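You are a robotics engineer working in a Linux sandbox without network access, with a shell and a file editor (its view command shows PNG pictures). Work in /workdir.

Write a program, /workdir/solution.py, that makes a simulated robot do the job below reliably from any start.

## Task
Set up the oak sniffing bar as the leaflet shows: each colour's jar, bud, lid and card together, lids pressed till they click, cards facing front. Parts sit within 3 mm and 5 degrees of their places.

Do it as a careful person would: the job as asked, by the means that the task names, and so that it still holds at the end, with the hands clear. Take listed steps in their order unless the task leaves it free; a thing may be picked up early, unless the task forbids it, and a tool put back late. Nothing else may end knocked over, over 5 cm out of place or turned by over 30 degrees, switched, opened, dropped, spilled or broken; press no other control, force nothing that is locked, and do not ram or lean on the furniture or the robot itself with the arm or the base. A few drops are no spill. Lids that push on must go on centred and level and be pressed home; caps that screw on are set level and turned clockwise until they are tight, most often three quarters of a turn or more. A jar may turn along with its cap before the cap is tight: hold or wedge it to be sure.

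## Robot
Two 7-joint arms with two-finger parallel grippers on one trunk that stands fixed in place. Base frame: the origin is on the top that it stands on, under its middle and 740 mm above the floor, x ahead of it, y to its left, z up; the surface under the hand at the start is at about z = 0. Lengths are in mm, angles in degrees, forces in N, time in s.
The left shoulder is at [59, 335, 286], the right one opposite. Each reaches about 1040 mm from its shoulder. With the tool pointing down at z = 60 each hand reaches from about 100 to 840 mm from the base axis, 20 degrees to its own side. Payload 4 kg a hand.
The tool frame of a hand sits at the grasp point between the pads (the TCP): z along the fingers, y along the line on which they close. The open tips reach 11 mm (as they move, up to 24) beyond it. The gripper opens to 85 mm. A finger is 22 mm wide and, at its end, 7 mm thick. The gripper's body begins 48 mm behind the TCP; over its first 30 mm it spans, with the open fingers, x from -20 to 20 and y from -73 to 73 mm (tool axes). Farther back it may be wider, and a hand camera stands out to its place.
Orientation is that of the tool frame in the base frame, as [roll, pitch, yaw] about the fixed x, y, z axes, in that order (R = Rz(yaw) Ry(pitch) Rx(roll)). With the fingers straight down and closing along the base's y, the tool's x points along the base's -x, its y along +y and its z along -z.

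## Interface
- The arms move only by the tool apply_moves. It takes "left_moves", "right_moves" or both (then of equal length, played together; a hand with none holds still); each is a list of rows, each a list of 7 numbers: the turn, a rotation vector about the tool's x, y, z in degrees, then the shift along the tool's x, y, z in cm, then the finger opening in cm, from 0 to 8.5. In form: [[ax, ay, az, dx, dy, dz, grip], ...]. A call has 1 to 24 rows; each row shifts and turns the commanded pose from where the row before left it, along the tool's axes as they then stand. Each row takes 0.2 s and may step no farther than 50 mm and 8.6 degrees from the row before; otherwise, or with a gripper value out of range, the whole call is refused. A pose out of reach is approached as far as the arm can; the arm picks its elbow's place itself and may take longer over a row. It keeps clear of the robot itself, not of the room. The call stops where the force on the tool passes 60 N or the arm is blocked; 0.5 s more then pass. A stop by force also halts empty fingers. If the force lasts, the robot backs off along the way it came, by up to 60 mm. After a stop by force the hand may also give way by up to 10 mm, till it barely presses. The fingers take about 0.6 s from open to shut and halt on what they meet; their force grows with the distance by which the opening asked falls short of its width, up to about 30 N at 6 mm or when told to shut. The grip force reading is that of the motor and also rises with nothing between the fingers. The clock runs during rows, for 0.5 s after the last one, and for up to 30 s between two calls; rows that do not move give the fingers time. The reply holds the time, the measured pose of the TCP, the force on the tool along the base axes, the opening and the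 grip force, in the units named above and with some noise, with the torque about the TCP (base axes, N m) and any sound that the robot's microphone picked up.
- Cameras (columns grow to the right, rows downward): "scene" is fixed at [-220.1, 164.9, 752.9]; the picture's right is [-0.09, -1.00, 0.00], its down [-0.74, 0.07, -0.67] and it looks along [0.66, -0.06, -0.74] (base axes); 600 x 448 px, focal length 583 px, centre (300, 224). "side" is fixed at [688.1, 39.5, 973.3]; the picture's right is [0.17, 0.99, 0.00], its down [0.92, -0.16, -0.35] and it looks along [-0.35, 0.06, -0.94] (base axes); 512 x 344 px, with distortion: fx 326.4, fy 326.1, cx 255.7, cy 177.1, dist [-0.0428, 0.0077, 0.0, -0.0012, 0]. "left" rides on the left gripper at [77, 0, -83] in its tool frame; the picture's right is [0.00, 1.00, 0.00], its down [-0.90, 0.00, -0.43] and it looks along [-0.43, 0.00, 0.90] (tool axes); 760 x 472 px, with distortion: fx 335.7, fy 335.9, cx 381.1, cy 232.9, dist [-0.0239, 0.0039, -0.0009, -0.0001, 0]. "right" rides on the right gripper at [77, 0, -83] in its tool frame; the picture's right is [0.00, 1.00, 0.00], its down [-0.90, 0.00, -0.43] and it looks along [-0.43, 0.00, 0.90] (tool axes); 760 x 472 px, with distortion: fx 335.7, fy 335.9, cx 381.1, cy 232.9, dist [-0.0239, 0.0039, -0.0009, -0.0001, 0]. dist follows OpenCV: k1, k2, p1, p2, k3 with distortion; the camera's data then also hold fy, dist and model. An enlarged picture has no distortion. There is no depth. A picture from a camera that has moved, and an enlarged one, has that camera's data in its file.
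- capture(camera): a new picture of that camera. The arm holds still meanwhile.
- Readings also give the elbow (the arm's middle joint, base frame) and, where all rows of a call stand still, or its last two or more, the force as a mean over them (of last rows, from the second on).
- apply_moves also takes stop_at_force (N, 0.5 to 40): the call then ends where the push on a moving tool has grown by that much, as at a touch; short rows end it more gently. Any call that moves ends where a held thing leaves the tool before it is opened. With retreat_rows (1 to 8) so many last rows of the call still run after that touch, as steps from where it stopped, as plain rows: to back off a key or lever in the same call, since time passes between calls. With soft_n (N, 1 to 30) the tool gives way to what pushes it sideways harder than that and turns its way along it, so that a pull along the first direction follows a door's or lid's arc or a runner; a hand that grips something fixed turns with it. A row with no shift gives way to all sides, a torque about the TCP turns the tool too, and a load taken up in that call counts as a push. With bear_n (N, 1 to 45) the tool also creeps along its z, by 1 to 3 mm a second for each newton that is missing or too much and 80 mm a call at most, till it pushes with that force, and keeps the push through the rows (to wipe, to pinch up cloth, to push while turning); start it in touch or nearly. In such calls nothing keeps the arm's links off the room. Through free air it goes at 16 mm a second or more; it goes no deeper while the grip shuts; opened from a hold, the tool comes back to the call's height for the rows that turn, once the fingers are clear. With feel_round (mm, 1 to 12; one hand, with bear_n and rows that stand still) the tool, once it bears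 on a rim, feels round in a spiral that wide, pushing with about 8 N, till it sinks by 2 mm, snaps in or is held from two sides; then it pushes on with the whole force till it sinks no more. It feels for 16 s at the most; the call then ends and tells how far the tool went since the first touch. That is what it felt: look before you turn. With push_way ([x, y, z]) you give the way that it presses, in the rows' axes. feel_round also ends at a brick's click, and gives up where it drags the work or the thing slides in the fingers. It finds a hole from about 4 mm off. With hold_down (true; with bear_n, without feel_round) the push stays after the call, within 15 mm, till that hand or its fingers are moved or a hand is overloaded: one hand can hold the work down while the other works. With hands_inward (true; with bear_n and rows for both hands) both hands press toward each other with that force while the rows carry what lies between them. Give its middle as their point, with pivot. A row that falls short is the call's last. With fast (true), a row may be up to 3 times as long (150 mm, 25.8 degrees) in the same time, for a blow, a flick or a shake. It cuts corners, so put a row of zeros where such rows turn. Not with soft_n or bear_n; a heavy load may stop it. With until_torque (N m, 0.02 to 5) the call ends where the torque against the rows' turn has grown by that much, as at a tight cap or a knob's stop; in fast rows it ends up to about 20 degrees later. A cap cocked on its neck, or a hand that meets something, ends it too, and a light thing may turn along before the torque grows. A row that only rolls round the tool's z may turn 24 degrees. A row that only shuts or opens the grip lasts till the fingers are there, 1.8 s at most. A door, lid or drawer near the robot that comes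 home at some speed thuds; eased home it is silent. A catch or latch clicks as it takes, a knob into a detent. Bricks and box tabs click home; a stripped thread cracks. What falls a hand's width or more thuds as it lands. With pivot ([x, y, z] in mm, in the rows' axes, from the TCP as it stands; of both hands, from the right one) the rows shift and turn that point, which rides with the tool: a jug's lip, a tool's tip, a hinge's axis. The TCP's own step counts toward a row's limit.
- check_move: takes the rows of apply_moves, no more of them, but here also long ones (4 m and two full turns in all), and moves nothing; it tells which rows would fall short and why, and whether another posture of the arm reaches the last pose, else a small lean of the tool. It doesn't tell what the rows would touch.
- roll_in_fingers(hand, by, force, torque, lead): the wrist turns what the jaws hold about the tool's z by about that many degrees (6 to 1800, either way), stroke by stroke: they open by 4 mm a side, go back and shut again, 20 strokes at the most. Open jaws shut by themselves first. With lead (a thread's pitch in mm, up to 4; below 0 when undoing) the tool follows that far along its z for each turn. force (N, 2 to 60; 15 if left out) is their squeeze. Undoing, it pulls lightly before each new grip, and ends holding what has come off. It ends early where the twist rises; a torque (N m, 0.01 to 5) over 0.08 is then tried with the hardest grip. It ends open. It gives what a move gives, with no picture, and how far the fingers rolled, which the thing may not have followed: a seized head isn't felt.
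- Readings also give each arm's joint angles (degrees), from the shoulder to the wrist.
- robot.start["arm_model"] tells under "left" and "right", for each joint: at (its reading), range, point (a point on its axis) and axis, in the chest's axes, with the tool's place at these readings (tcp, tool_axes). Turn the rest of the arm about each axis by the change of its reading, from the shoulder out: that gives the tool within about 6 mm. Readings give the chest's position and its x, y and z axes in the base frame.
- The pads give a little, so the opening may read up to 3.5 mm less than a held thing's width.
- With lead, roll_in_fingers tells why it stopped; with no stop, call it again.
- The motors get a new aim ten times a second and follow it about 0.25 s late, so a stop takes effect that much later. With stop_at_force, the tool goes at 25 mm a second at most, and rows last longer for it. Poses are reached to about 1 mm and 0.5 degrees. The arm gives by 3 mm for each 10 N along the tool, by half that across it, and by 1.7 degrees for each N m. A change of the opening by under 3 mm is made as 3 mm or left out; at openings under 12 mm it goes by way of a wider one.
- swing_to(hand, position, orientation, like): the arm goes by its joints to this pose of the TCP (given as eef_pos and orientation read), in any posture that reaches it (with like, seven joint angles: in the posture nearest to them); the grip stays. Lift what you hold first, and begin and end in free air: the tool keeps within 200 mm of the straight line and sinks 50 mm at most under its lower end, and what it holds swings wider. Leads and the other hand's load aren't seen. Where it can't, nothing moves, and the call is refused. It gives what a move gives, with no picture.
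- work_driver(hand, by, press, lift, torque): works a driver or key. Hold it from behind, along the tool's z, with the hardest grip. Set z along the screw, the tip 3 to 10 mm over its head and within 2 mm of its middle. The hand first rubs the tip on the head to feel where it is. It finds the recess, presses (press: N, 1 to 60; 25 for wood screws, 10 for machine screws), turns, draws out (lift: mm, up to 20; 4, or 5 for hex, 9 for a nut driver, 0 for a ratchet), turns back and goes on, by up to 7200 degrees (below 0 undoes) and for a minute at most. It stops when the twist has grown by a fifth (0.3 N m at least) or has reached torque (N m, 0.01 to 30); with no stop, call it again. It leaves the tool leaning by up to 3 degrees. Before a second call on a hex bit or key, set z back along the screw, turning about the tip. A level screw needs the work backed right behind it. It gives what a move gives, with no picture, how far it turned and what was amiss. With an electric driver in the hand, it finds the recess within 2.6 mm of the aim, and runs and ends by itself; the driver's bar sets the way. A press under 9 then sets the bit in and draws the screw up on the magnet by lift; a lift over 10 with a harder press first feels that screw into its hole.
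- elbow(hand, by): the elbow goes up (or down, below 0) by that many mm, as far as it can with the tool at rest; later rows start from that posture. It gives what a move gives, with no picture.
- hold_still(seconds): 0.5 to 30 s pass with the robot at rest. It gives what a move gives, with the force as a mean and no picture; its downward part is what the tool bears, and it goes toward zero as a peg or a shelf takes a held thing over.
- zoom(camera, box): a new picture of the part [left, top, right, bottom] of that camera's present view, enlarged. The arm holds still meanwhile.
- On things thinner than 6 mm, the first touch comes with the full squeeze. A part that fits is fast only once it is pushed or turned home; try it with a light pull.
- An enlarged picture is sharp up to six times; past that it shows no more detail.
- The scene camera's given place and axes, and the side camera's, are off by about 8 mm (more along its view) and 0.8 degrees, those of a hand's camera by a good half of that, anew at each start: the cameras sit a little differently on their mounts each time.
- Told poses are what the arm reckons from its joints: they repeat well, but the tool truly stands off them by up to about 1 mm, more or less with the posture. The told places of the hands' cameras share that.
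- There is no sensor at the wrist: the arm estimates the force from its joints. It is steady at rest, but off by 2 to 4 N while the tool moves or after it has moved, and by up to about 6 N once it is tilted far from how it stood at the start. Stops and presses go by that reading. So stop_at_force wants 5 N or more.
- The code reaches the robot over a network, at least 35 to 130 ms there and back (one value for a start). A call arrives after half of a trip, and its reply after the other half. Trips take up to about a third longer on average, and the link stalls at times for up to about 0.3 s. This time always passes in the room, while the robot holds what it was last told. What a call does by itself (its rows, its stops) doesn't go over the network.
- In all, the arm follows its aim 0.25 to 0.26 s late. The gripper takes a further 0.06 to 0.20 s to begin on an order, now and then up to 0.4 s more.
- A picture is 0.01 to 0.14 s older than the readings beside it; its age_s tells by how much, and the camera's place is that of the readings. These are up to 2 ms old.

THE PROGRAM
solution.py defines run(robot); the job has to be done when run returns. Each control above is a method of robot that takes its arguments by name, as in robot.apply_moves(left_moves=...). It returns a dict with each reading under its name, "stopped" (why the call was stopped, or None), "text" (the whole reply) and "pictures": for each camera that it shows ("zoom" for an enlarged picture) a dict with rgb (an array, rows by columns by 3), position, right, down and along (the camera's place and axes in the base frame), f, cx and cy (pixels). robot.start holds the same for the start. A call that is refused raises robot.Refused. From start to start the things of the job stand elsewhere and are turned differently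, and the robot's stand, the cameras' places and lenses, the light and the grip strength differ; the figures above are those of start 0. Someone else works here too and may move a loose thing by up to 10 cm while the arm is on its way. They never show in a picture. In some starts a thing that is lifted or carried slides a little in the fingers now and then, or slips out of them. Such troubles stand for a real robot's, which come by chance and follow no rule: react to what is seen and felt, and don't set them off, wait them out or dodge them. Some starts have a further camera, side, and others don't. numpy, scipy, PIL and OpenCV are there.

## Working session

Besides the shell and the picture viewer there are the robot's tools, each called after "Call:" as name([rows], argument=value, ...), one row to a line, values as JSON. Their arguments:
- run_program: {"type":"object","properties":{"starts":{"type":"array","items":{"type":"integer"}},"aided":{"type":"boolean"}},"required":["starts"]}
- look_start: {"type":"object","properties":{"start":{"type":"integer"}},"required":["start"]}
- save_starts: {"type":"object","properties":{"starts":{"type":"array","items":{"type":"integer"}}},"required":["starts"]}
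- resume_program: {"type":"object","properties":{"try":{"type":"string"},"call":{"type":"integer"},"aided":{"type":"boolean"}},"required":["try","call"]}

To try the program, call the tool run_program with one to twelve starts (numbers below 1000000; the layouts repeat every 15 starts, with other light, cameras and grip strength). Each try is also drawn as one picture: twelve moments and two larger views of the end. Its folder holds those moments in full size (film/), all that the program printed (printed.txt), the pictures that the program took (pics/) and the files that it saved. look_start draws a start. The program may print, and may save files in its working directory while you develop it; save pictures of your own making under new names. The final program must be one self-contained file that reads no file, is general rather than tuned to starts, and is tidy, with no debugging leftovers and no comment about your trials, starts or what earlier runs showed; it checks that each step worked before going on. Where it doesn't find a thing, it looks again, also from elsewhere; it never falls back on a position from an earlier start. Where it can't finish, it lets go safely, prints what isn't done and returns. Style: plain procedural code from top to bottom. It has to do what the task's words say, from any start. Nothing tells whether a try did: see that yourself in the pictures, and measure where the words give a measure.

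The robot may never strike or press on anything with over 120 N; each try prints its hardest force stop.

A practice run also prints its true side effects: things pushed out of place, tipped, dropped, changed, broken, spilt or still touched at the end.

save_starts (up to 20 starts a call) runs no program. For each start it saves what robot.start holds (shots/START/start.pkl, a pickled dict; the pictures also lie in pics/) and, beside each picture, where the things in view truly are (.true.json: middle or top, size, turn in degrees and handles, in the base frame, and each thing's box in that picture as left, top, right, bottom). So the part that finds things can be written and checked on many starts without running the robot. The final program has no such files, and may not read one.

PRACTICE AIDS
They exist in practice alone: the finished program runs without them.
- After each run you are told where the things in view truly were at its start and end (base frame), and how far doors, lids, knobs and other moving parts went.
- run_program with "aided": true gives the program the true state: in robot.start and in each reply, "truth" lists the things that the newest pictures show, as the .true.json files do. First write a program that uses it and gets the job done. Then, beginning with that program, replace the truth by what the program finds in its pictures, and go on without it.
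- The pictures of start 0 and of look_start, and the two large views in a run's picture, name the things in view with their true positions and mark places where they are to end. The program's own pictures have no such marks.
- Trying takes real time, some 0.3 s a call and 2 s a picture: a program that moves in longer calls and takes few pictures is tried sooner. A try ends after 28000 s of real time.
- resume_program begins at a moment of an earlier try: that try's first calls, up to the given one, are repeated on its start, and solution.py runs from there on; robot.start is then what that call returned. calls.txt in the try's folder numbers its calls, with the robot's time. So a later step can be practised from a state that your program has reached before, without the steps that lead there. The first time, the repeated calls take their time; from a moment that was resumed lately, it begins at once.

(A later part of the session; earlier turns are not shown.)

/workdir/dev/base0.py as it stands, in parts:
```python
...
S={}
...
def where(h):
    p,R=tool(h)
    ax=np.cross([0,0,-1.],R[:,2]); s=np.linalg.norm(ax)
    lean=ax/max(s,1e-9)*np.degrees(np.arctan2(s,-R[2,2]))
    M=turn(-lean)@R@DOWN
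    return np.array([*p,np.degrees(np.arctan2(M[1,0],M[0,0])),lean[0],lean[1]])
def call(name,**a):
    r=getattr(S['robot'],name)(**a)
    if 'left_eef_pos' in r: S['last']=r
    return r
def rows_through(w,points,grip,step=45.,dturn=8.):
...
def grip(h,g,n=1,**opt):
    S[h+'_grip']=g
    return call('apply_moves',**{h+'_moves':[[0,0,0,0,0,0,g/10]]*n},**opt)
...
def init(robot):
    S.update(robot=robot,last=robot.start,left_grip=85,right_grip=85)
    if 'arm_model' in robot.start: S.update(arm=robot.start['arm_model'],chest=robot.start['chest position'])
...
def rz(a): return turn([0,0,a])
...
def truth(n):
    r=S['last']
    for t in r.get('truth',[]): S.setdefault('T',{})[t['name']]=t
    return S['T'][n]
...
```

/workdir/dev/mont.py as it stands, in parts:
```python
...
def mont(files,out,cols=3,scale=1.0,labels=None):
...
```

```bash
cd /workdir; ls; ls dev runs shots | head -100; cat dev/base0.py; cat dev/cam.py
```

```text
dev
pics
runs
shots
solution.py
start0
dev:
base0.py
cam.py
e1.py
e2.py
e3.py
e4.py
e5.py
geo1.pkl
geo1.py
m1.png
m2.png
mont.py

runs:
002_start0
003_start14
003_start6
004_start11
004_start14
004_start8
006_start11
007_start11
008_start7
009_start7
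010_start7
011_start7
012_start7
013_start7
014_start7

shots:
0
1
10
1001
1002
1003
1004
1005
11
12
13
14
15
16
17
2
22
3
30
31
37
4
5
500000
52
6
7
8
9
999999
import numpy as np, pickle, time, cv2
from scipy.spatial.transform import Rotation
from scipy.optimize import least_squares
np.set_printoptions(suppress=True,precision=2,linewidth=200)
S={}
DOWN=np.diag([-1.,1.,-1.])
def turn(v): return Rotation.from_rotvec(np.asarray(v,float),degrees=True).as_matrix()
def turn_of(R): return Rotation.from_matrix(R).as_rotvec(degrees=True)
def wrap(a): return (a+180)%360-180
def axes_of(w): return turn([w[4],w[5],0])@turn([0,0,w[3]])@DOWN
def tool(h,r=None):
    r=r or S['last']
    return np.array(r[h+'_eef_pos'],float),Rotation.from_euler('xyz',r[h+'_orientation'],degrees=True).as_matrix()
def where(h):
    p,R=tool(h)
    ax=np.cross([0,0,-1.],R[:,2]); s=np.linalg.norm(ax)
    lean=ax/max(s,1e-9)*np.degrees(np.arctan2(s,-R[2,2]))
    M=turn(-lean)@R@DOWN
    return np.array([*p,np.degrees(np.arctan2(M[1,0],M[0,0])),lean[0],lean[1]])
def call(name,**a):
    r=getattr(S['robot'],name)(**a)
    if 'left_eef_pos' in r: S['last']=r
    return r
def rows_through(w,points,grip,step=45.,dturn=8.):
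    rows=[]
    for t in points:
        t=np.array(list(t)+[0]*(6-len(t)),float)
        n=max(1,int(np.ceil(max(np.linalg.norm(t[:3]-w[:3])/step,np.linalg.norm(t[3:]-w[3:])/dturn))))
        for k in range(n):
            a=w+(t-w)*k/n; b=w+(t-w)*(k+1)/n
            R=axes_of(a)
            rows.append([*turn_of(R.T@axes_of(b)),*(R.T@(b[:3]-a[:3])/10),grip/10])
        w=t
    return [[float(x) for x in r] for r in rows]
def move(h,points,grip=None,step=45.,**opt):
    if grip is not None: S[h+'_grip']=grip
    w=where(h)
    y=S.get(h+'_yaw',w[3]); w[3]=y+wrap(w[3]-y)
    rows=rows_through(w,points,S[h+'_grip'],step)
    for i in range(0,len(rows),24):
        r=call('apply_moves',**{h+'_moves':rows[i:i+24]},**opt)
        if r['stopped']: print('STOP',r['stopped']); break
    S[h+'_yaw']=points[-1][3]
    return r
def grip(h,g,n=1,**opt):
    S[h+'_grip']=g
    return call('apply_moves',**{h+'_moves':[[0,0,0,0,0,0,g/10]]*n},**opt)
def joints(h): return np.array(S['last'][h+'_joint angles'])
def fk(h,q):
    m=S['arm'][h]
    R=np.eye(3); t=np.zeros(3); P=[];A=[]
    for p,a,d in zip(m['point'],m['axis'],q-np.array(m['at'])):
        p=np.array(p);a=np.array(a)/np.linalg.norm(a)
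        P.append(R@p+t);A.append(R@a)
        Q=turn(a*d); t=t+R@(p-Q@p); R=R@Q
    c=np.array(S['chest'])
    return R@np.array(m['tcp'])+t+c,R@np.array(m['tool_axes']).T,np.array(P)+c,np.array(A)
def ik(h,w,q0):
    Rt=axes_of(w)
    def res(q):
        p,R,P,A=fk(h,q)
        return np.r_[p-w[:3],5*turn_of(R@Rt.T),0.05*(q[2]-q0[2])]
    return least_squares(res,np.array(q0,float)).x
def init(robot):
    S.update(robot=robot,last=robot.start,left_grip=85,right_grip=85)
    if 'arm_model' in robot.start: S.update(arm=robot.start['arm_model'],chest=robot.start['chest position'])
def show(h,tag=''):
    r=S['last']; print(tag,h,where(h),'q',joints(h),'elb',r[h+'_elbow'],'F',r[h+'_ft_force'],'gap',r[h+'_finger_gap'],r[h+'_finger_force'],'t',r['clock'])
def swing(h,w,like):
    w=np.array(list(w)+[0]*(6-len(w)),float)
    q=ik(h,w,like)
    r=call('swing_to',hand=h,position=[float(x) for x in w[:3]],orientation=[float(x) for x in Rotation.from_matrix(axes_of(w)).as_euler('xyz',degrees=True)],like=[float(x) for x in q])
    S[h+'_yaw']=w[3]
    return q
LOG=[]
def shot(cam,box=None,tag=''):
    r=call('capture',camera=cam) if box is None else call('zoom',camera=cam,box=[int(round(b)) for b in box])
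    p=dict(r['pictures'][cam if box is None else 'zoom'])
    p['cam']=cam;p['tag']=tag;p['box']=box;p['keys']=list(r)
    if cam in('left','right'): p['tool']=tool(cam); p['q']=joints(cam); p['gap']=S['last'][cam+'_finger_gap']
    p['truth']=r.get('truth')
    LOG.append(p)
    return p
def zoom_on(h,P,r,tag):
    p,R=tool(h); s=S['robot'].start['pictures'][h]; p0,R0=tool(h,S['robot'].start)
    M=R0.T@np.array([s['right'],s['down'],s['along']]).T; c=R0.T@(s['position']-p0)
    d=(R@M).T@(np.array(P)-(p+R@c)); u=s['cx']+s['f']*d[0]/d[2]; v=s['cy']+s['f']*d[1]/d[2]; k=r*s['f']/d[2]
    return shot(h,[max(0,u-1.6*k),max(0,v-k),min(760,u+1.6*k),min(472,v+k)],tag)
def home():
    for h in('left','right'):
        w=where(h); move(h,[[w[0],w[1],430,w[3]]])
    for h,s in(('left',1),('right',-1)):
        swing(h,[400,s*330,430,180],[0,10,0,70,0,100,0])
def rz(a): return turn([0,0,a])
def near(a,ref): return ref+wrap(a-ref)
def az(h,p): return np.degrees(np.arctan2(p[1]-(330 if h=='left' else -330),p[0]-60))
def truth(n):
    r=S['last']
    for t in r.get('truth',[]): S.setdefault('T',{})[t['name']]=t
    return S['T'][n]
def tshow(n):
    t=truth(n); print('    true',n,t['centre'],t['yaw'],t['tilt'],t['foot_top_z'])
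def extra(r):
    ks=[k for k in r if not k.startswith(('left_','right_','chest','clock','text','truth','pictures','left joints','right joints'))]
    print('    ',{k:r[k] for k in ks})
def brief(h,tag=''):
    r=S['last']; print(tag,where(h),'F',r[h+'_ft_force'],'gap',r[h+'_finger_gap'],r[h+'_finger_force'],'t',r['clock'])
import numpy as np, cv2, pickle
from scipy.spatial.transform import Rotation
from scipy.optimize import least_squares
np.set_printoptions(suppress=True,precision=2,linewidth=200)
def turn(v): return Rotation.from_rotvec(np.asarray(v,float),degrees=True).as_matrix()
def prep(p,off=0.5):
    rgb=p['rgb']; K=np.array([[p['f'],0,p['cx']-off],[0,p.get('fy',p['f']),p['cy']-off],[0,0,1]])
    if 'dist' in p: rgb=cv2.undistort(rgb,K,np.array(p['dist']))
    M=np.array([p['right'],p['down'],p['along']]).T; u,_,v=np.linalg.svd(M)
    return dict(rgb=rgb,K=K,R=u@v,p=np.array(p['position']),cam=p.get('cam'))
def cpose(v,m): return v['p']+v['R']@m[:3], v['R']@turn(m[3:])
def proj(v,m,P):
    p,R=cpose(v,m); d=(np.asarray(P,float)-p)@R@v['K'].T; return d[...,:2]/d[...,2:]
def onz(v,m,uv,z):
    p,R=cpose(v,m); d=np.c_[uv,np.ones(len(uv))]@np.linalg.inv(v['K']).T@R.T
    return p+d*((z-p[2])/d[:,2])[:,None]
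def rect(v,m,o,ex,ey,W,H,s):
    a,b=np.meshgrid((np.arange(W*s)+.5)/s-W/2,(np.arange(H*s)+.5)/s-H/2)
    uv=proj(v,m,np.array(o)+a[...,None]*ex-b[...,None]*ey).astype(np.float32)
    return cv2.remap(v['rgb'],uv[...,0],uv[...,1],cv2.INTER_CUBIC)
def sift_cal(V,centre,z=27,rad=150):
    sift=cv2.SIFT_create(); F=[]
    for v in V:
        k,d=sift.detectAndCompute(cv2.cvtColor(v['rgb'],cv2.COLOR_RGB2GRAY),None); F.append((np.array([q.pt for q in k])-0.25,d))
    M=[];m0=np.zeros(6)
    for i in range(len(V)):
        for j in range(i):
            mm=[a for a,b in cv2.BFMatcher().knnMatch(F[i][1],F[j][1],2) if a.distance<.7*b.distance]
            if not mm: continue
            a=F[i][0][[q.queryIdx for q in mm]];b=F[j][0][[q.trainIdx for q in mm]]
            A=onz(V[i],m0,a,z);B=onz(V[j],m0,b,z)
            ok=(np.linalg.norm(A-B,axis=1)<20)&(np.linalg.norm(A[:,:2]-centre[:2],axis=1)<rad)
            if ok.any(): M.append((i,j,a[ok],b[ok]))
    f=lambda m:np.concatenate([(onz(V[i],m,a,z)-onz(V[j],m,b,z))[:,:2].ravel() for i,j,a,b in M])
    r=least_squares(f,m0,loss='cauchy',f_scale=2); r=least_squares(f,r.x,loss='cauchy',f_scale=.3)
    print(len(r.fun),np.median(abs(r.fun)),r.x); return r.x
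```

```bash
cd /workdir; cat dev/e4.py; cat dev/e5.py; cat dev/geo1.py; cat dev/mont.py
```

```text
def run(robot):
    init(robot); truth('oak jar bar')
    home()
    bar=truth('oak jar bar'); b=np.array([441.8,54.6,0]); by=-76.15; B=rz(by)
    X=dict(green=-96,orange=0,purple=96)
    h='left'
    for c in ('purple','orange'):
        n=c+' sniffing jar'; P=np.array(truth(n)['centre']); W=b+B@[X[c],-8,0]
        y=180+az(h,W)
        w=where(h); move(h,[[P[0],P[1],w[2],y],[P[0],P[1],110,y]],66); shot(h,tag=n+' hover'); truth(n)
        P=np.array(truth(n)['centre'])
        move(h,[[P[0],P[1],110,y],[P[0],P[1],45,y]],66); grip(h,0); brief(h,'grip'); tshow(n)
        move(h,[[P[0],P[1],120,y],[W[0],W[1],120,y],[W[0],W[1],78,y]]); brief(h,'above'); shot(h,tag=n+' held'); zoom_on(h,[W[0],W[1],50],50,n+' heldzoom'); tshow(n)
        r=move(h,[[W[0],W[1],45,y]],step=3,stop_at_force=8); brief(h,'down'); extra(r); tshow(n)
        grip(h,66); move(h,[[W[0],W[1],130,y]]); shot(h,tag=n+' placed'); tshow(n)
    move(h,[[400,330,250,180]])
    h='right'
    for c,g in (('purple',16),('orange',0)):
        n=c+' bud'; t=truth(n); P=np.array(t['centre']); W=b+B@[X[c],-8,0]
        y=180+az(h,P); y=y+(t['yaw']-y+90)%180-90
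        y2=180+az(h,W); y2=y2+(by-y2+90)%180-90
        w=where(h); move(h,[[P[0],P[1],w[2],y],[P[0],P[1],90,y]],40); shot(h,tag=n+' hover')
        P=np.array(truth(n)['centre'])
        move(h,[[P[0],P[1],90,y],[P[0],P[1],31,y]],40)
        for gg in (30,26,23,20,17,14):
            if gg>=g: grip(h,gg); brief(h,'grip %d'%gg)
        grip(h,g); brief(h,'grip'); tshow(n)
        move(h,[[P[0],P[1],160,y],[W[0],W[1],160,y2],[W[0],W[1],100,y2]]); brief(h,'above'); shot(h,tag=n+' held'); zoom_on(h,[W[0],W[1],70],40,n+' heldzoom'); tshow(n)
        r=move(h,[[W[0],W[1],45,y2]],step=3,stop_at_force=6); brief(h,'down'); extra(r); tshow(n)
        shot(h,tag=n+' in')
        grip(h,S['last'][h+'_finger_gap']+3.5); brief(h,'open'); r=move(h,[[W[0],W[1],130,y2]],step=10); extra(r); shot(h,tag=n+' placed'); tshow(n); tshow(c+' sniffing jar')
        move(h,[[W[0],W[1],200,y2]])
    move(h,[[400,-330,250,180]])
    h='left'
    for c in ('purple','orange'):
        n=c+' lens lid'; P=np.array(truth(n)['centre']); W=b+B@[X[c],-8,0]
        y=180+az(h,W)
        w=where(h); move(h,[[P[0],P[1],w[2],y],[P[0],P[1],90,y]],72); shot(h,tag=n+' hover'); truth(n)
        P=np.array(truth(n)['centre'])
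        move(h,[[P[0],P[1],90,y],[P[0],P[1],22.5,y]]); grip(h,0); brief(h,'grip'); tshow(n)
        move(h,[[P[0],P[1],120,y],[W[0],W[1],120,y],[W[0],W[1],95,y]]); brief(h,'above'); shot(h,tag=n+' held'); zoom_on(h,[W[0],W[1],75],50,n+' heldzoom'); tshow(n)
        r=move(h,[[W[0],W[1],65,y]],step=3,stop_at_force=6); brief(h,'down'); extra(r); tshow(n)
        for f in ((10,20,30,40,45) if c=='purple' else (45,)):
            r=grip(h,0,8,bear_n=f); brief(h,'bear %d'%f); extra(r); tshow(n)
        grip(h,72); move(h,[[W[0],W[1],140,y]]); shot(h,tag=n+' placed'); zoom_on(h,[W[0],W[1],65],50,n+' placedzoom'); tshow(n)
    move(h,[[400,330,250,180]])
    h='right'
    for c in ('purple','orange'):
        n=c+' name card'; t=truth(n); P=np.array(t['centre']); W=b+B@[X[c],42,0]
        y=180+az(h,P); y=y+(t['yaw']-y+90)%180-90; y2=y+wrap(by-t['yaw'])
        w=where(h); move(h,[[P[0],P[1],w[2],y],[P[0],P[1],180,y]],25); shot(h,tag=n+' hover')
        P=np.array(truth(n)['centre'])
        move(h,[[P[0],P[1],180,y],[P[0],P[1],115,y]]); grip(h,0); brief(h,'grip'); tshow(n)
        move(h,[[P[0],P[1],145,y]],step=10); brief(h,'lift');  tshow(n)
        move(h,[[P[0],P[1],250,y],[W[0],W[1],250,y2],[W[0],W[1],143,y2]]); brief(h,'above'); shot(h,tag=n+' held'); shot(h,[270,130,490,290],n+' heldzoom'); tshow(n)
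        r=move(h,[[W[0],W[1],105,y2]],step=3,stop_at_force=6); brief(h,'down'); extra(r); tshow(n)
        grip(h,25); move(h,[[W[0],W[1],200,y2]]); shot(h,tag=n+' placed'); tshow(n); tshow('oak jar bar')
    pickle.dump(LOG,open('log.pkl','wb'))
def run(robot):
    init(robot); h='right'; n='purple name card'; S['right_grip']=0
    w=where(h); W=np.array([441.8,54.6,0])+rz(-76.15)@[96,42,0]; y=-76.15
    ey=rz(y)[:,1]
    def st():
        t=truth(n); return '%d(%.0f)'%(t['tilt'],(np.array(t['centre'])-W)@ey)
    def film(tag,k):
        for i in range(k): shot(h,[280,140,500,276],tag)
    film('held',1)
    for rep in range(3):
        grip(h,13); film('open',2); a=st()
        grip(h,5.5); film('cage',6); b=st()
        grip(h,13); film('open2',3); print(a,b,st())
        grip(h,0); film('held',1)
    pickle.dump(LOG,open('log.pkl','wb'))
import sys; sys.path.insert(0,'dev')
from cam import *
from PIL import Image
L=pickle.load(open('runs/008_start7/log.pkl','rb'))
V=[prep(p) for p in L if p['tag']=='barzoom']
m=np.array([-1.39,-2.99,8.35,.38,.11,.08])
def edges(v,m,P,T,reach):
    uv=proj(v,m,P); t=proj(v,m,P+T*.5)-uv; t/=np.linalg.norm(t,axis=1)[:,None]; n=np.c_[-t[:,1],t[:,0]]
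    o=np.arange(-reach,reach+.01,.25)
    g=uv[:,None,None]+o[None,:,None,None]*n[:,None,None]+np.arange(-3,4)[None,None,:,None]*t[:,None,None]
    im=v['rgb'].astype(np.float32); gg=g.reshape(len(P),-1,2).astype(np.float32)
    pr=cv2.remap(im,gg[...,0],gg[...,1],cv2.INTER_LINEAR).reshape(len(P),len(o),7,3).mean(2)
    d=np.linalg.norm(pr[:,4:]-pr[:,:-4],axis=2); k=d.argmax(1)
    w=d**3*(abs(np.arange(d.shape[1])[None]-k[:,None])<=5); s=(w*o[2:-2]).sum(1)/np.maximum(w.sum(1),1e-9)
    ok=(uv[:,0]>reach+5)&(uv[:,0]<755-reach)&(uv[:,1]>reach+5)&(uv[:,1]<468-reach)&(d.max(1)>8)
    return uv+n*s[:,None],n,ok
def seg(a,b,n):
    a=np.array(a,float);b=np.array(b,float); s=(np.arange(n)+1)/(n+1)
    return a+s[:,None]*(b-a),np.tile((b-a)/np.linalg.norm(b-a),(n,1))
def box(x,y,w,h,z,n=14,k=4):
    c=[(x-w/2,y-h/2,z),(x+w/2,y-h/2,z),(x+w/2,y+h/2,z),(x-w/2,y+h/2,z)]
    return [seg(c[i],c[(i+1)%4],n if i%2==0 else k) for i in range(4)]
names='x y yaw pitch ly lw lh lz sy sw sh sz wy wr ztop'.split()
def model(g,cam):
    x,y,yaw,pitch,ly,lw,lh,lz,sy,sw,sh,sz,wy,wr,zt=g[:15]
    B=turn([0,0,yaw]); o=np.array([x,y,0]); c=(cam-o)@B
    E=[]
    for i in(-1,0,1):
        E+=box(i*pitch,ly,lw,lh,lz)+box(i*pitch,sy,sw,sh,sz,14,1)
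        a=np.arange(30)*np.pi/15; E.append((np.c_[i*pitch+wr*np.cos(a),wy+wr*np.sin(a),0*a+zt],np.c_[-np.sin(a),np.cos(a),0*a]))
    for (P,T),vis in zip(box(0,0,300,124,zt,50,20),(c[1]>-62,c[0]<150,c[1]<62,c[0]>-150)):
        if vis: E.append((P,T))
    return np.vstack([e[0] for e in E])@B.T+o,np.vstack([e[1] for e in E])@B.T
if __name__=='__main__':
    g=np.array([441.8,54.56,-76.17,96,-49,68,18,26.8,42,71.3,4,25,-7,26.5,26]); 
    D=np.zeros((len(V),6))
    cams=[cpose(v,m)[0] for v in V]
    for reach in (4,3,2,2):
        M=[edges(v,m+D[i],*model(g,cams[i]),reach) for i,v in enumerate(V)]
        def f(x):
            r=[]
            for i,v in enumerate(V):
                uv,n,ok=M[i]; r.append(((proj(v,x[15:21]+x[21:].reshape(-1,6)[i],model(x,cams[i])[0])-uv)*n).sum(1)[ok])
            return np.r_[np.concatenate(r),(x[21:].reshape(-1,6)/[.5,.5,.5,.05,.05,.05]).ravel()*.5,(x[14]-26)*10]
        r=least_squares(f,np.r_[g,m,D.ravel()],loss='cauchy',f_scale=reach/6,max_nfev=25,x_scale='jac')
        g=r.x[:15];m=r.x[15:21];D=r.x[21:].reshape(-1,6)
        print(reach,np.median(abs(r.fun)),dict(zip(names,g.round(2).tolist())),m)
    print(D)
    pickle.dump((g,m,D),open('dev/geo1.pkl','wb'))
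    k=4; im=cv2.resize(V[k]['rgb'],None,fx=2,fy=2,interpolation=cv2.INTER_CUBIC)
    for u in proj(V[k],m+D[k],model(g,cams[k])[0]): cv2.circle(im,tuple(int(round(q*2+.5)) for q in u),1,(0,255,255),-1)
    Image.fromarray(im[:,250:1300]).save('dev/m1.png')
import sys,numpy as np
from PIL import Image, ImageDraw
def mont(files,out,cols=3,scale=1.0,labels=None):
    ims=[Image.open(f).convert('RGB') if isinstance(f,str) else Image.fromarray(f) for f in files]
    w=int(max(i.width for i in ims)*scale);h=int(max(i.height for i in ims)*scale)
    rows=(len(ims)+cols-1)//cols
    M=Image.new('RGB',(w*cols,h*rows))
    for k,i in enumerate(ims):
        i=i.resize((int(i.width*scale),int(i.height*scale)),Image.LANCZOS)
        d=ImageDraw.Draw(i); d.text((3,3),str(labels[k] if labels else (files[k][-30:] if isinstance(files[k],str) else k)),fill=(255,255,0))
        M.paste(i,((k%cols)*w,(k//cols)*h))
    M.save(out)
if __name__=='__main__':
    mont(sys.argv[4:],sys.argv[1],int(sys.argv[2]),float(sys.argv[3]))
```

```bash
cd /workdir; cat > /tmp/v.py <<'E'
import sys; sys.path.insert(0,'dev')
import pickle
from mont import mont
L=pickle.load(open('runs/010_start7/log.pkl','rb'))
print([(i,p['tag']) for i,p in enumerate(L)])
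idx=[i for i,p in enumerate(L) if 'purple' in p['tag']]
mont([L[i]['rgb'] for i in idx],'dev/m1.png',4,0.62,[L[i]['tag'] for i in idx])
L=pickle.load(open('runs/014_start7/log.pkl','rb'))
mont([p['rgb'] for p in L[:14]],'dev/m2.png',4,0.55,[p['tag'] for p in L[:14]])
E
python3 /tmp/v.py; tail -5 runs/014_start7/printed.txt
```

```text
[(0, 'purple sniffing jar hover'), (1, 'purple sniffing jar held'), (2, 'purple sniffing jar heldzoom'), (3, 'purple sniffing jar placed'), (4, 'orange sniffing jar hover'), (5, 'orange sniffing jar held'), (6, 'orange sniffing jar heldzoom'), (7, 'orange sniffing jar placed'), (8, 'purple bud hover'), (9, 'purple bud held'), (10, 'purple bud heldzoom'), (11, 'purple bud in'), (12, 'purple bud placed'), (13, 'orange bud hover'), (14, 'orange bud held'), (15, 'orange bud heldzoom'), (16, 'orange bud in'), (17, 'orange bud placed'), (18, 'purple lens lid hover'), (19, 'purple lens lid held'), (20, 'purple lens lid heldzoom'), (21, 'purple lens lid placed'), (22, 'purple lens lid placedzoom'), (23, 'orange lens lid hover'), (24, 'orange lens lid held'), (25, 'orange lens lid heldzoom'), (26, 'orange lens lid placed'), (27, 'orange lens lid placedzoom'), (28, 'purple name card hover'), (29, 'purple name card held'), (30, 'purple name card heldzoom'), (31, 'purple name card placed'), (32, 'orange name card hover'), (33, 'orange name card held'), (34, 'orange name card heldzoom'), (35, 'orange name card placed')]
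3(3) 0(-1) 3(-3)
1(2) 0(1) 3(-3)
3(-3) 1(2) 3(-3)
```

View /workdir/dev/m1.png

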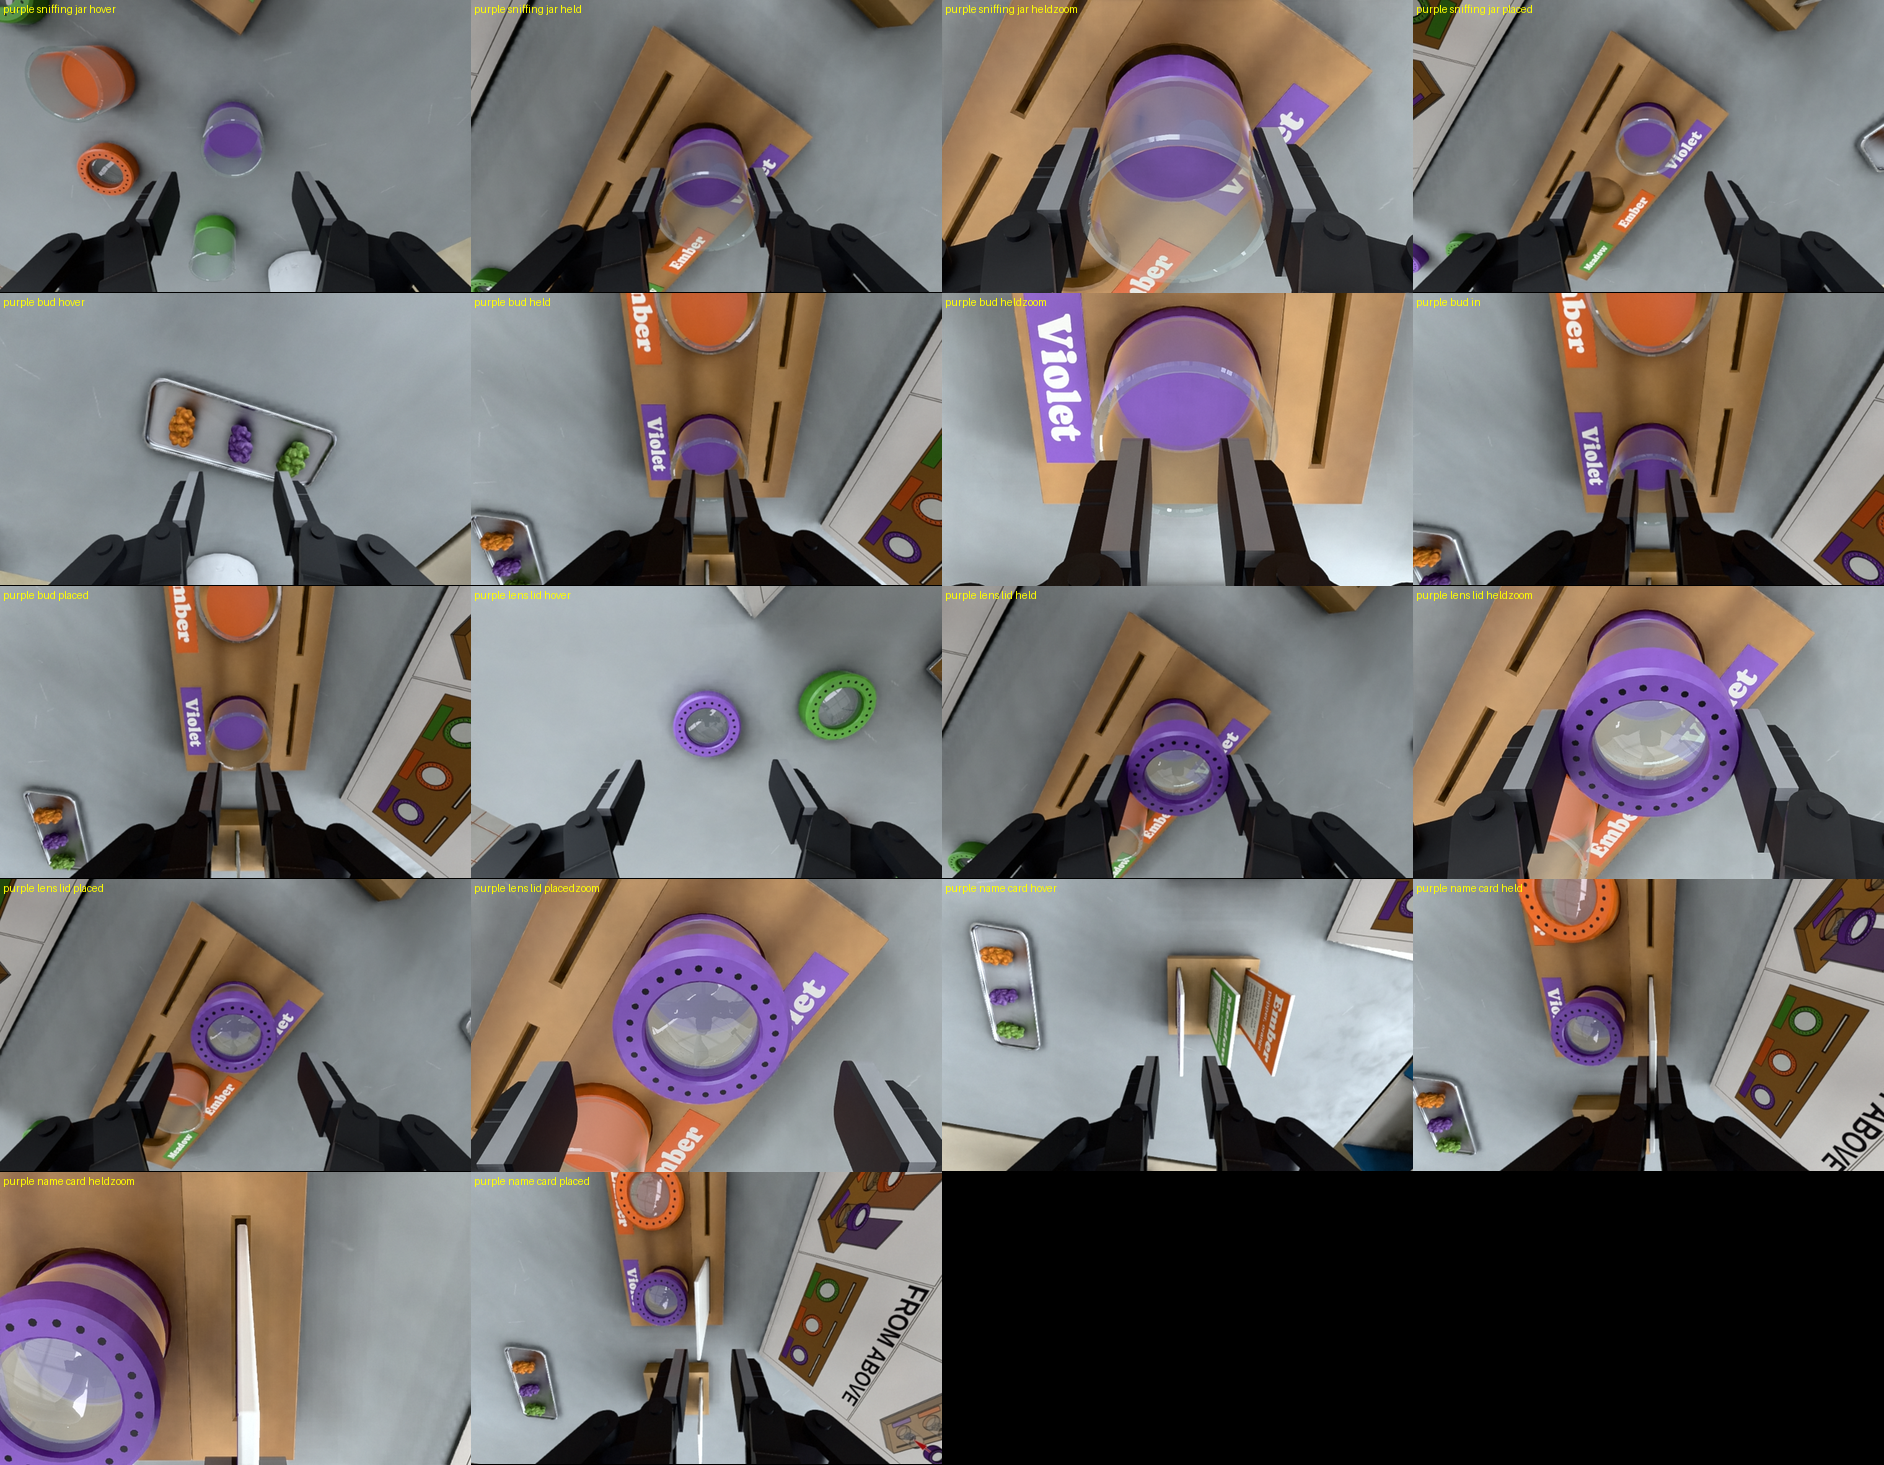

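View /workdir/dev/m2.png

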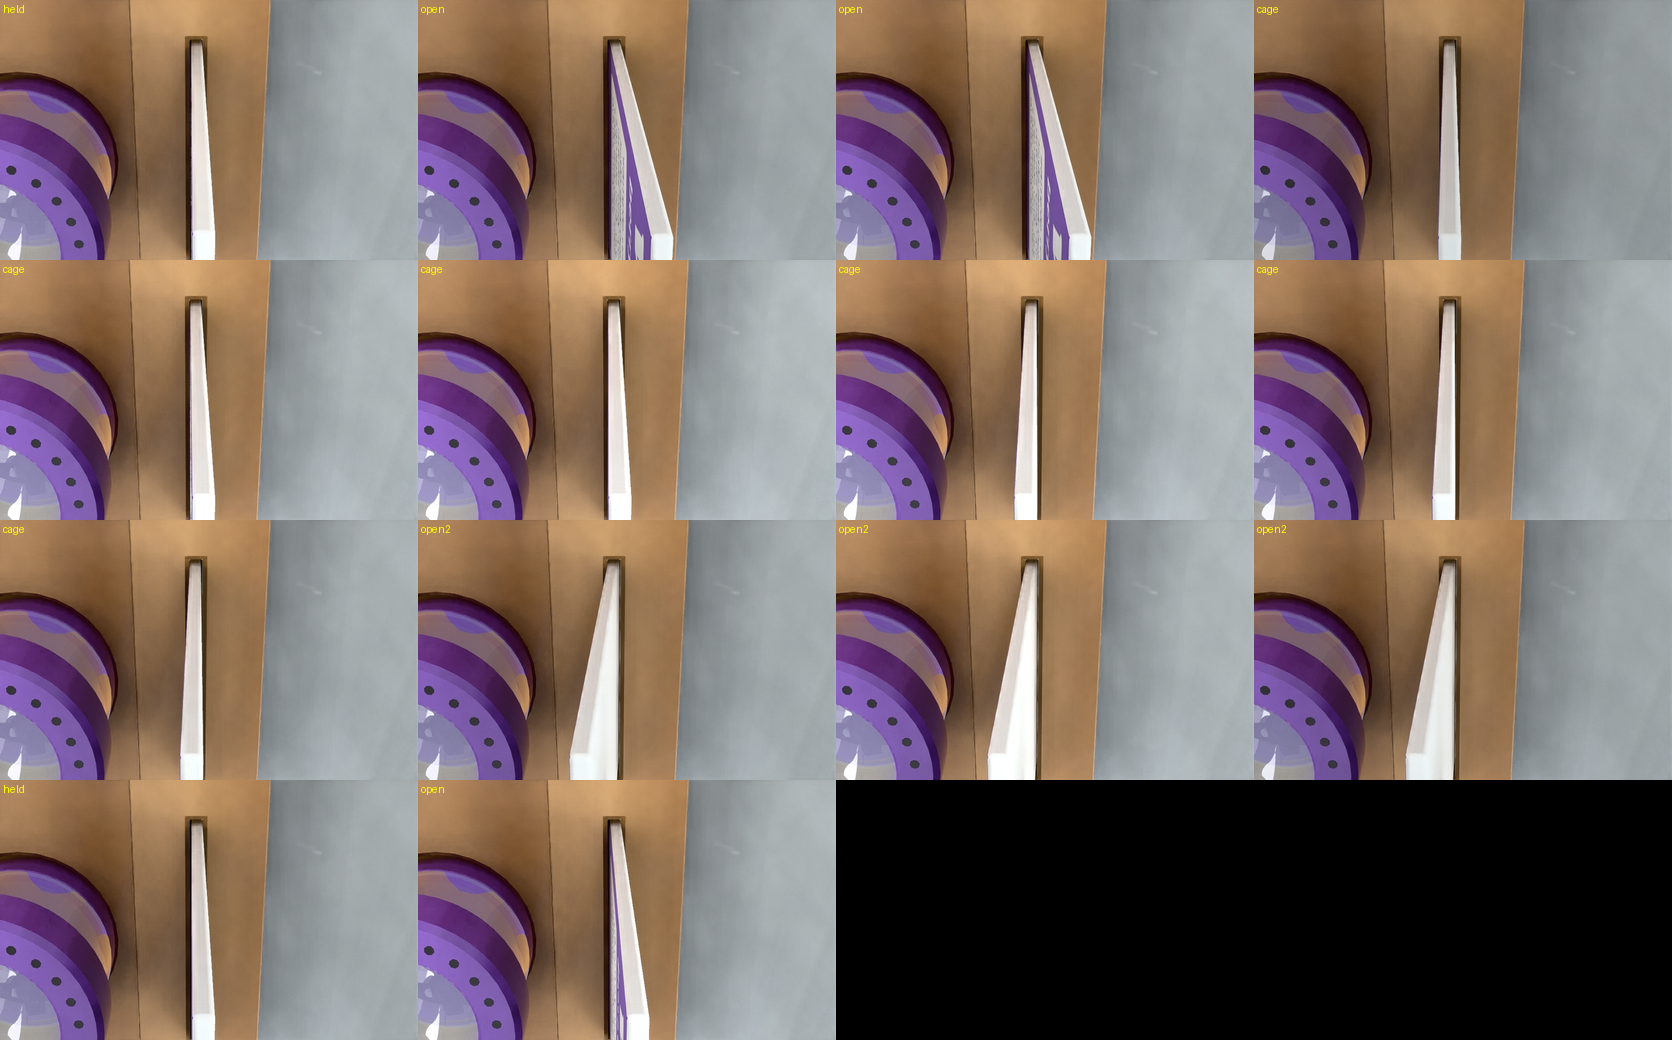

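```bash
cd /workdir; cat > dev/e6.py <<'E'
def go(h,points,g=None,step=45.,**opt):
    if g is not None: S[h+'_grip']=g
    rows=rows_through(S[h+'_aim'],points,S[h+'_grip'],step)
    for i in range(0,len(rows),24):
        r=call('apply_moves',**{h+'_moves':rows[i:i+24]},**opt)
        if r['stopped']: print('STOP',r['stopped']); break
    t=points[-1]; S[h+'_aim']=np.array(list(t)+[0]*(6-len(t)),float)
    return r
def run(robot):
    init(robot); h='right'; n='purple name card'; S['right_grip']=0
    w=where(h); W=np.array([441.8,54.6,0])+rz(-76.15)@[96,42,0]; y=-76.15
    S[h+'_aim']=w.copy()
    ex=rz(y)[:,0]; ey=rz(y)[:,1]; z=w[2]
    print('off',(w[:3]-W)@ex,(w[:3]-W)@ey,w, truth(n))
    def st():
        t=truth(n); return '%s(%.1f)'%(t['tilt'],(np.array(t['centre'])-W)@ey)
    def P(dy,dz=0,lean=0): return [*(W+ey*dy+[0,0,z+dz])[:3],y,*(-lean*ex)[:2]]
    def hy(): return '%.1f'%((where(h)[:3]-W)@ey)
    for sgn in (1,-1):
      for lean,extra_ in ((2,.5),(2,1.2),(1.6,.8),(2.4,.5)):
        for rep in range(2):
            go(h,[P(0)],step=2); grip(h,0); go(h,[P(0,3),P(0,-.5)],step=1.5)
            go(h,[P(sgn*(.45+100*np.radians(lean)+extra_),-.5,sgn*lean)],step=1); a=st(); b=hy(); F=np.array(S['last'][h+'_ft_force'])
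            grip(h,22); c=st(); call('hold_still',seconds=3); grip(h,22); 
            print(sgn,lean,extra_,'hand',b,'F',(F@ey).round(1),F[2],'held',a,'open',c,st())
E
cat dev/base0.py dev/e6.py > solution.py
```

```text
(no output)
```

Call:
resume_program(try="runs/010_start7", call=105, aided=true)

```text
start 7: the program ran to its end; ended at 329 s after 112 calls; force stops 0; side effects: none; picture: runs/015_start7/film.png
truly, at the start (base frame, mm): oak jar bar middle [442.0, 55.0, 14.0], turned -76.0 degrees; green sniffing jar middle [206.0, 356.0, 26.0], turned -114.0 degrees; green bud middle [259.0, -323.0, 14.0], turned -6.0 degrees; green name card middle [500.0, -216.0, 63.0], turned -76.0 degrees; orange sniffing jar middle [403.0, 293.0, 26.0], turned -96.0 degrees; orange bud middle [252.0, -228.0, 14.0], turned 8.0 degrees; orange name card middle [537.0, -207.0, 63.0], turned -76.0 degrees; purple sniffing jar middle [292.0, 244.0, 26.0], turned -84.0 degrees; purple bud middle [255.0, -275.0, 14.0], turned 22.0 degrees; purple name card middle [463.0, -225.0, 63.0], turned -76.0 degrees; green lens lid middle [491.0, 287.0, 8.0], turned -85.0 degrees; orange lens lid middle [348.0, 370.0, 8.0], turned -76.0 degrees; purple lens lid middle [552.0, 377.0, 8.0], turned -113.0 degrees; leaflet middle [695.0, 92.0, 133.0], turned -87.0 degrees; card holder middle [499.0, -216.0, 13.0], turned -76.0 degrees; sample tray middle [255.0, -276.0, 4.0], turned -86.0 degrees
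truly, at the end (base frame, mm): oak jar bar middle [442.0, 55.0, 14.0], turned -76.0 degrees; green sniffing jar middle [206.0, 356.0, 26.0], turned -114.0 degrees; green bud middle [259.0, -323.0, 14.0], turned -6.0 degrees; green name card middle [500.0, -216.0, 63.0], turned -76.0 degrees; orange sniffing jar middle [435.0, 53.0, 41.0], turned -94.0 degrees; orange bud middle [252.0, -228.0, 14.0], turned 8.0 degrees; orange name card middle [537.0, -207.0, 63.0], turned -76.0 degrees; purple sniffing jar middle [458.0, -41.0, 41.0], turned -87.0 degrees; purple bud middle [255.0, -275.0, 14.0], turned 22.0 degrees; purple name card middle [502.0, -29.0, 72.0], turned -76.0 degrees; green lens lid middle [491.0, 287.0, 8.0], turned -85.0 degrees; orange lens lid middle [435.0, 53.0, 69.0], turned -70.0 degrees; purple lens lid middle [458.0, -41.0, 69.0], turned -116.0 degrees; card holder middle [501.0, -216.0, 13.0], turned -76.0 degrees; leaflet middle [695.0, 92.0, 133.0], turned -87.0 degrees; sample tray middle [255.0, -276.0, 4.0], turned -86.0 degrees
off -0.09144863913796188 -0.14167017353796843 [505.4  -28.5  125.1  -76.    -0.29  -0.07] {'name': 'purple name card', 'centre': [506.0, -28.0, 73.0], 'size': [70.0, 3.0, 115.0], 'yaw': -76.0, 'tilt': 0, 'foot_top_z': [15.0, 130.0]}
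1 2 0.5 hand 4.1 F -1.6 2.2 held 2(2.5) open 5(4.7) 5(4.7)
1 2 0.5 hand 4.3 F -1.8 -0.2 held 2(2.5) open 5(4.4) 5(4.4)
1 2 1.2 hand 4.3 F -1.2 2.9 held 3(2.5) open 5(4.4) 5(4.4)
1 2 1.2 hand 4.8 F -3.3 3.7 held 3(2.7) open 5(4.7) 5(4.7)
1 1.6 0.8 hand 3.7 F -1.8 4.1 held 2(2.5) open 5(4.7) 5(4.7)
1 1.6 0.8 hand 3.8 F -2.7 1.8 held 2(2.5) open 5(4.7) 5(4.7)
1 2.4 0.5 hand 5.2 F -1.4 1.9 held 3(3.5) open 4(3.7) 4(3.7)
1 2.4 0.5 hand 5.9 F -1.9 3.5 held 3(3.5) open 5(4.7) 5(4.7)
-1 2 0.5 hand -3.6 F 1.1 2.3 held 2(-1.6) open 5(-3.6) 5(-3.6)
-1 2 0.5 hand -3.2 F 0.3 0.8 held 2(-1.6) open 5(-3.6) 5(-3.6)
-1 2 1.2 hand -3.9 F 0.4 1.8 held 2(-1.4) open 5(-3.6) 5(-3.6)
-1 2 1.2 hand -4.6 F 1.9 1.5 held 2(-1.4) open 5(-3.6) 5(-3.6)
-1 1.6 0.8 hand -3.6 F 2.6 0.7 held 2(-1.4) open 5(-4.3) 5(-4.3)
-1 1.6 0.8 hand -3.3 F 0.3 1.9 held 2(-1.4) open 5(-4.3) 5(-4.3)
-1 2.4 0.5 hand -4.8 F -1.1 1.2 held 2(-2.4) open 5(-4.3) 5(-4.3)
-1 2.4 0.5 hand -4.3 F 0.6 -0.4 held 2(-2.4) open 5(-3.6) 5(-3.6)
```

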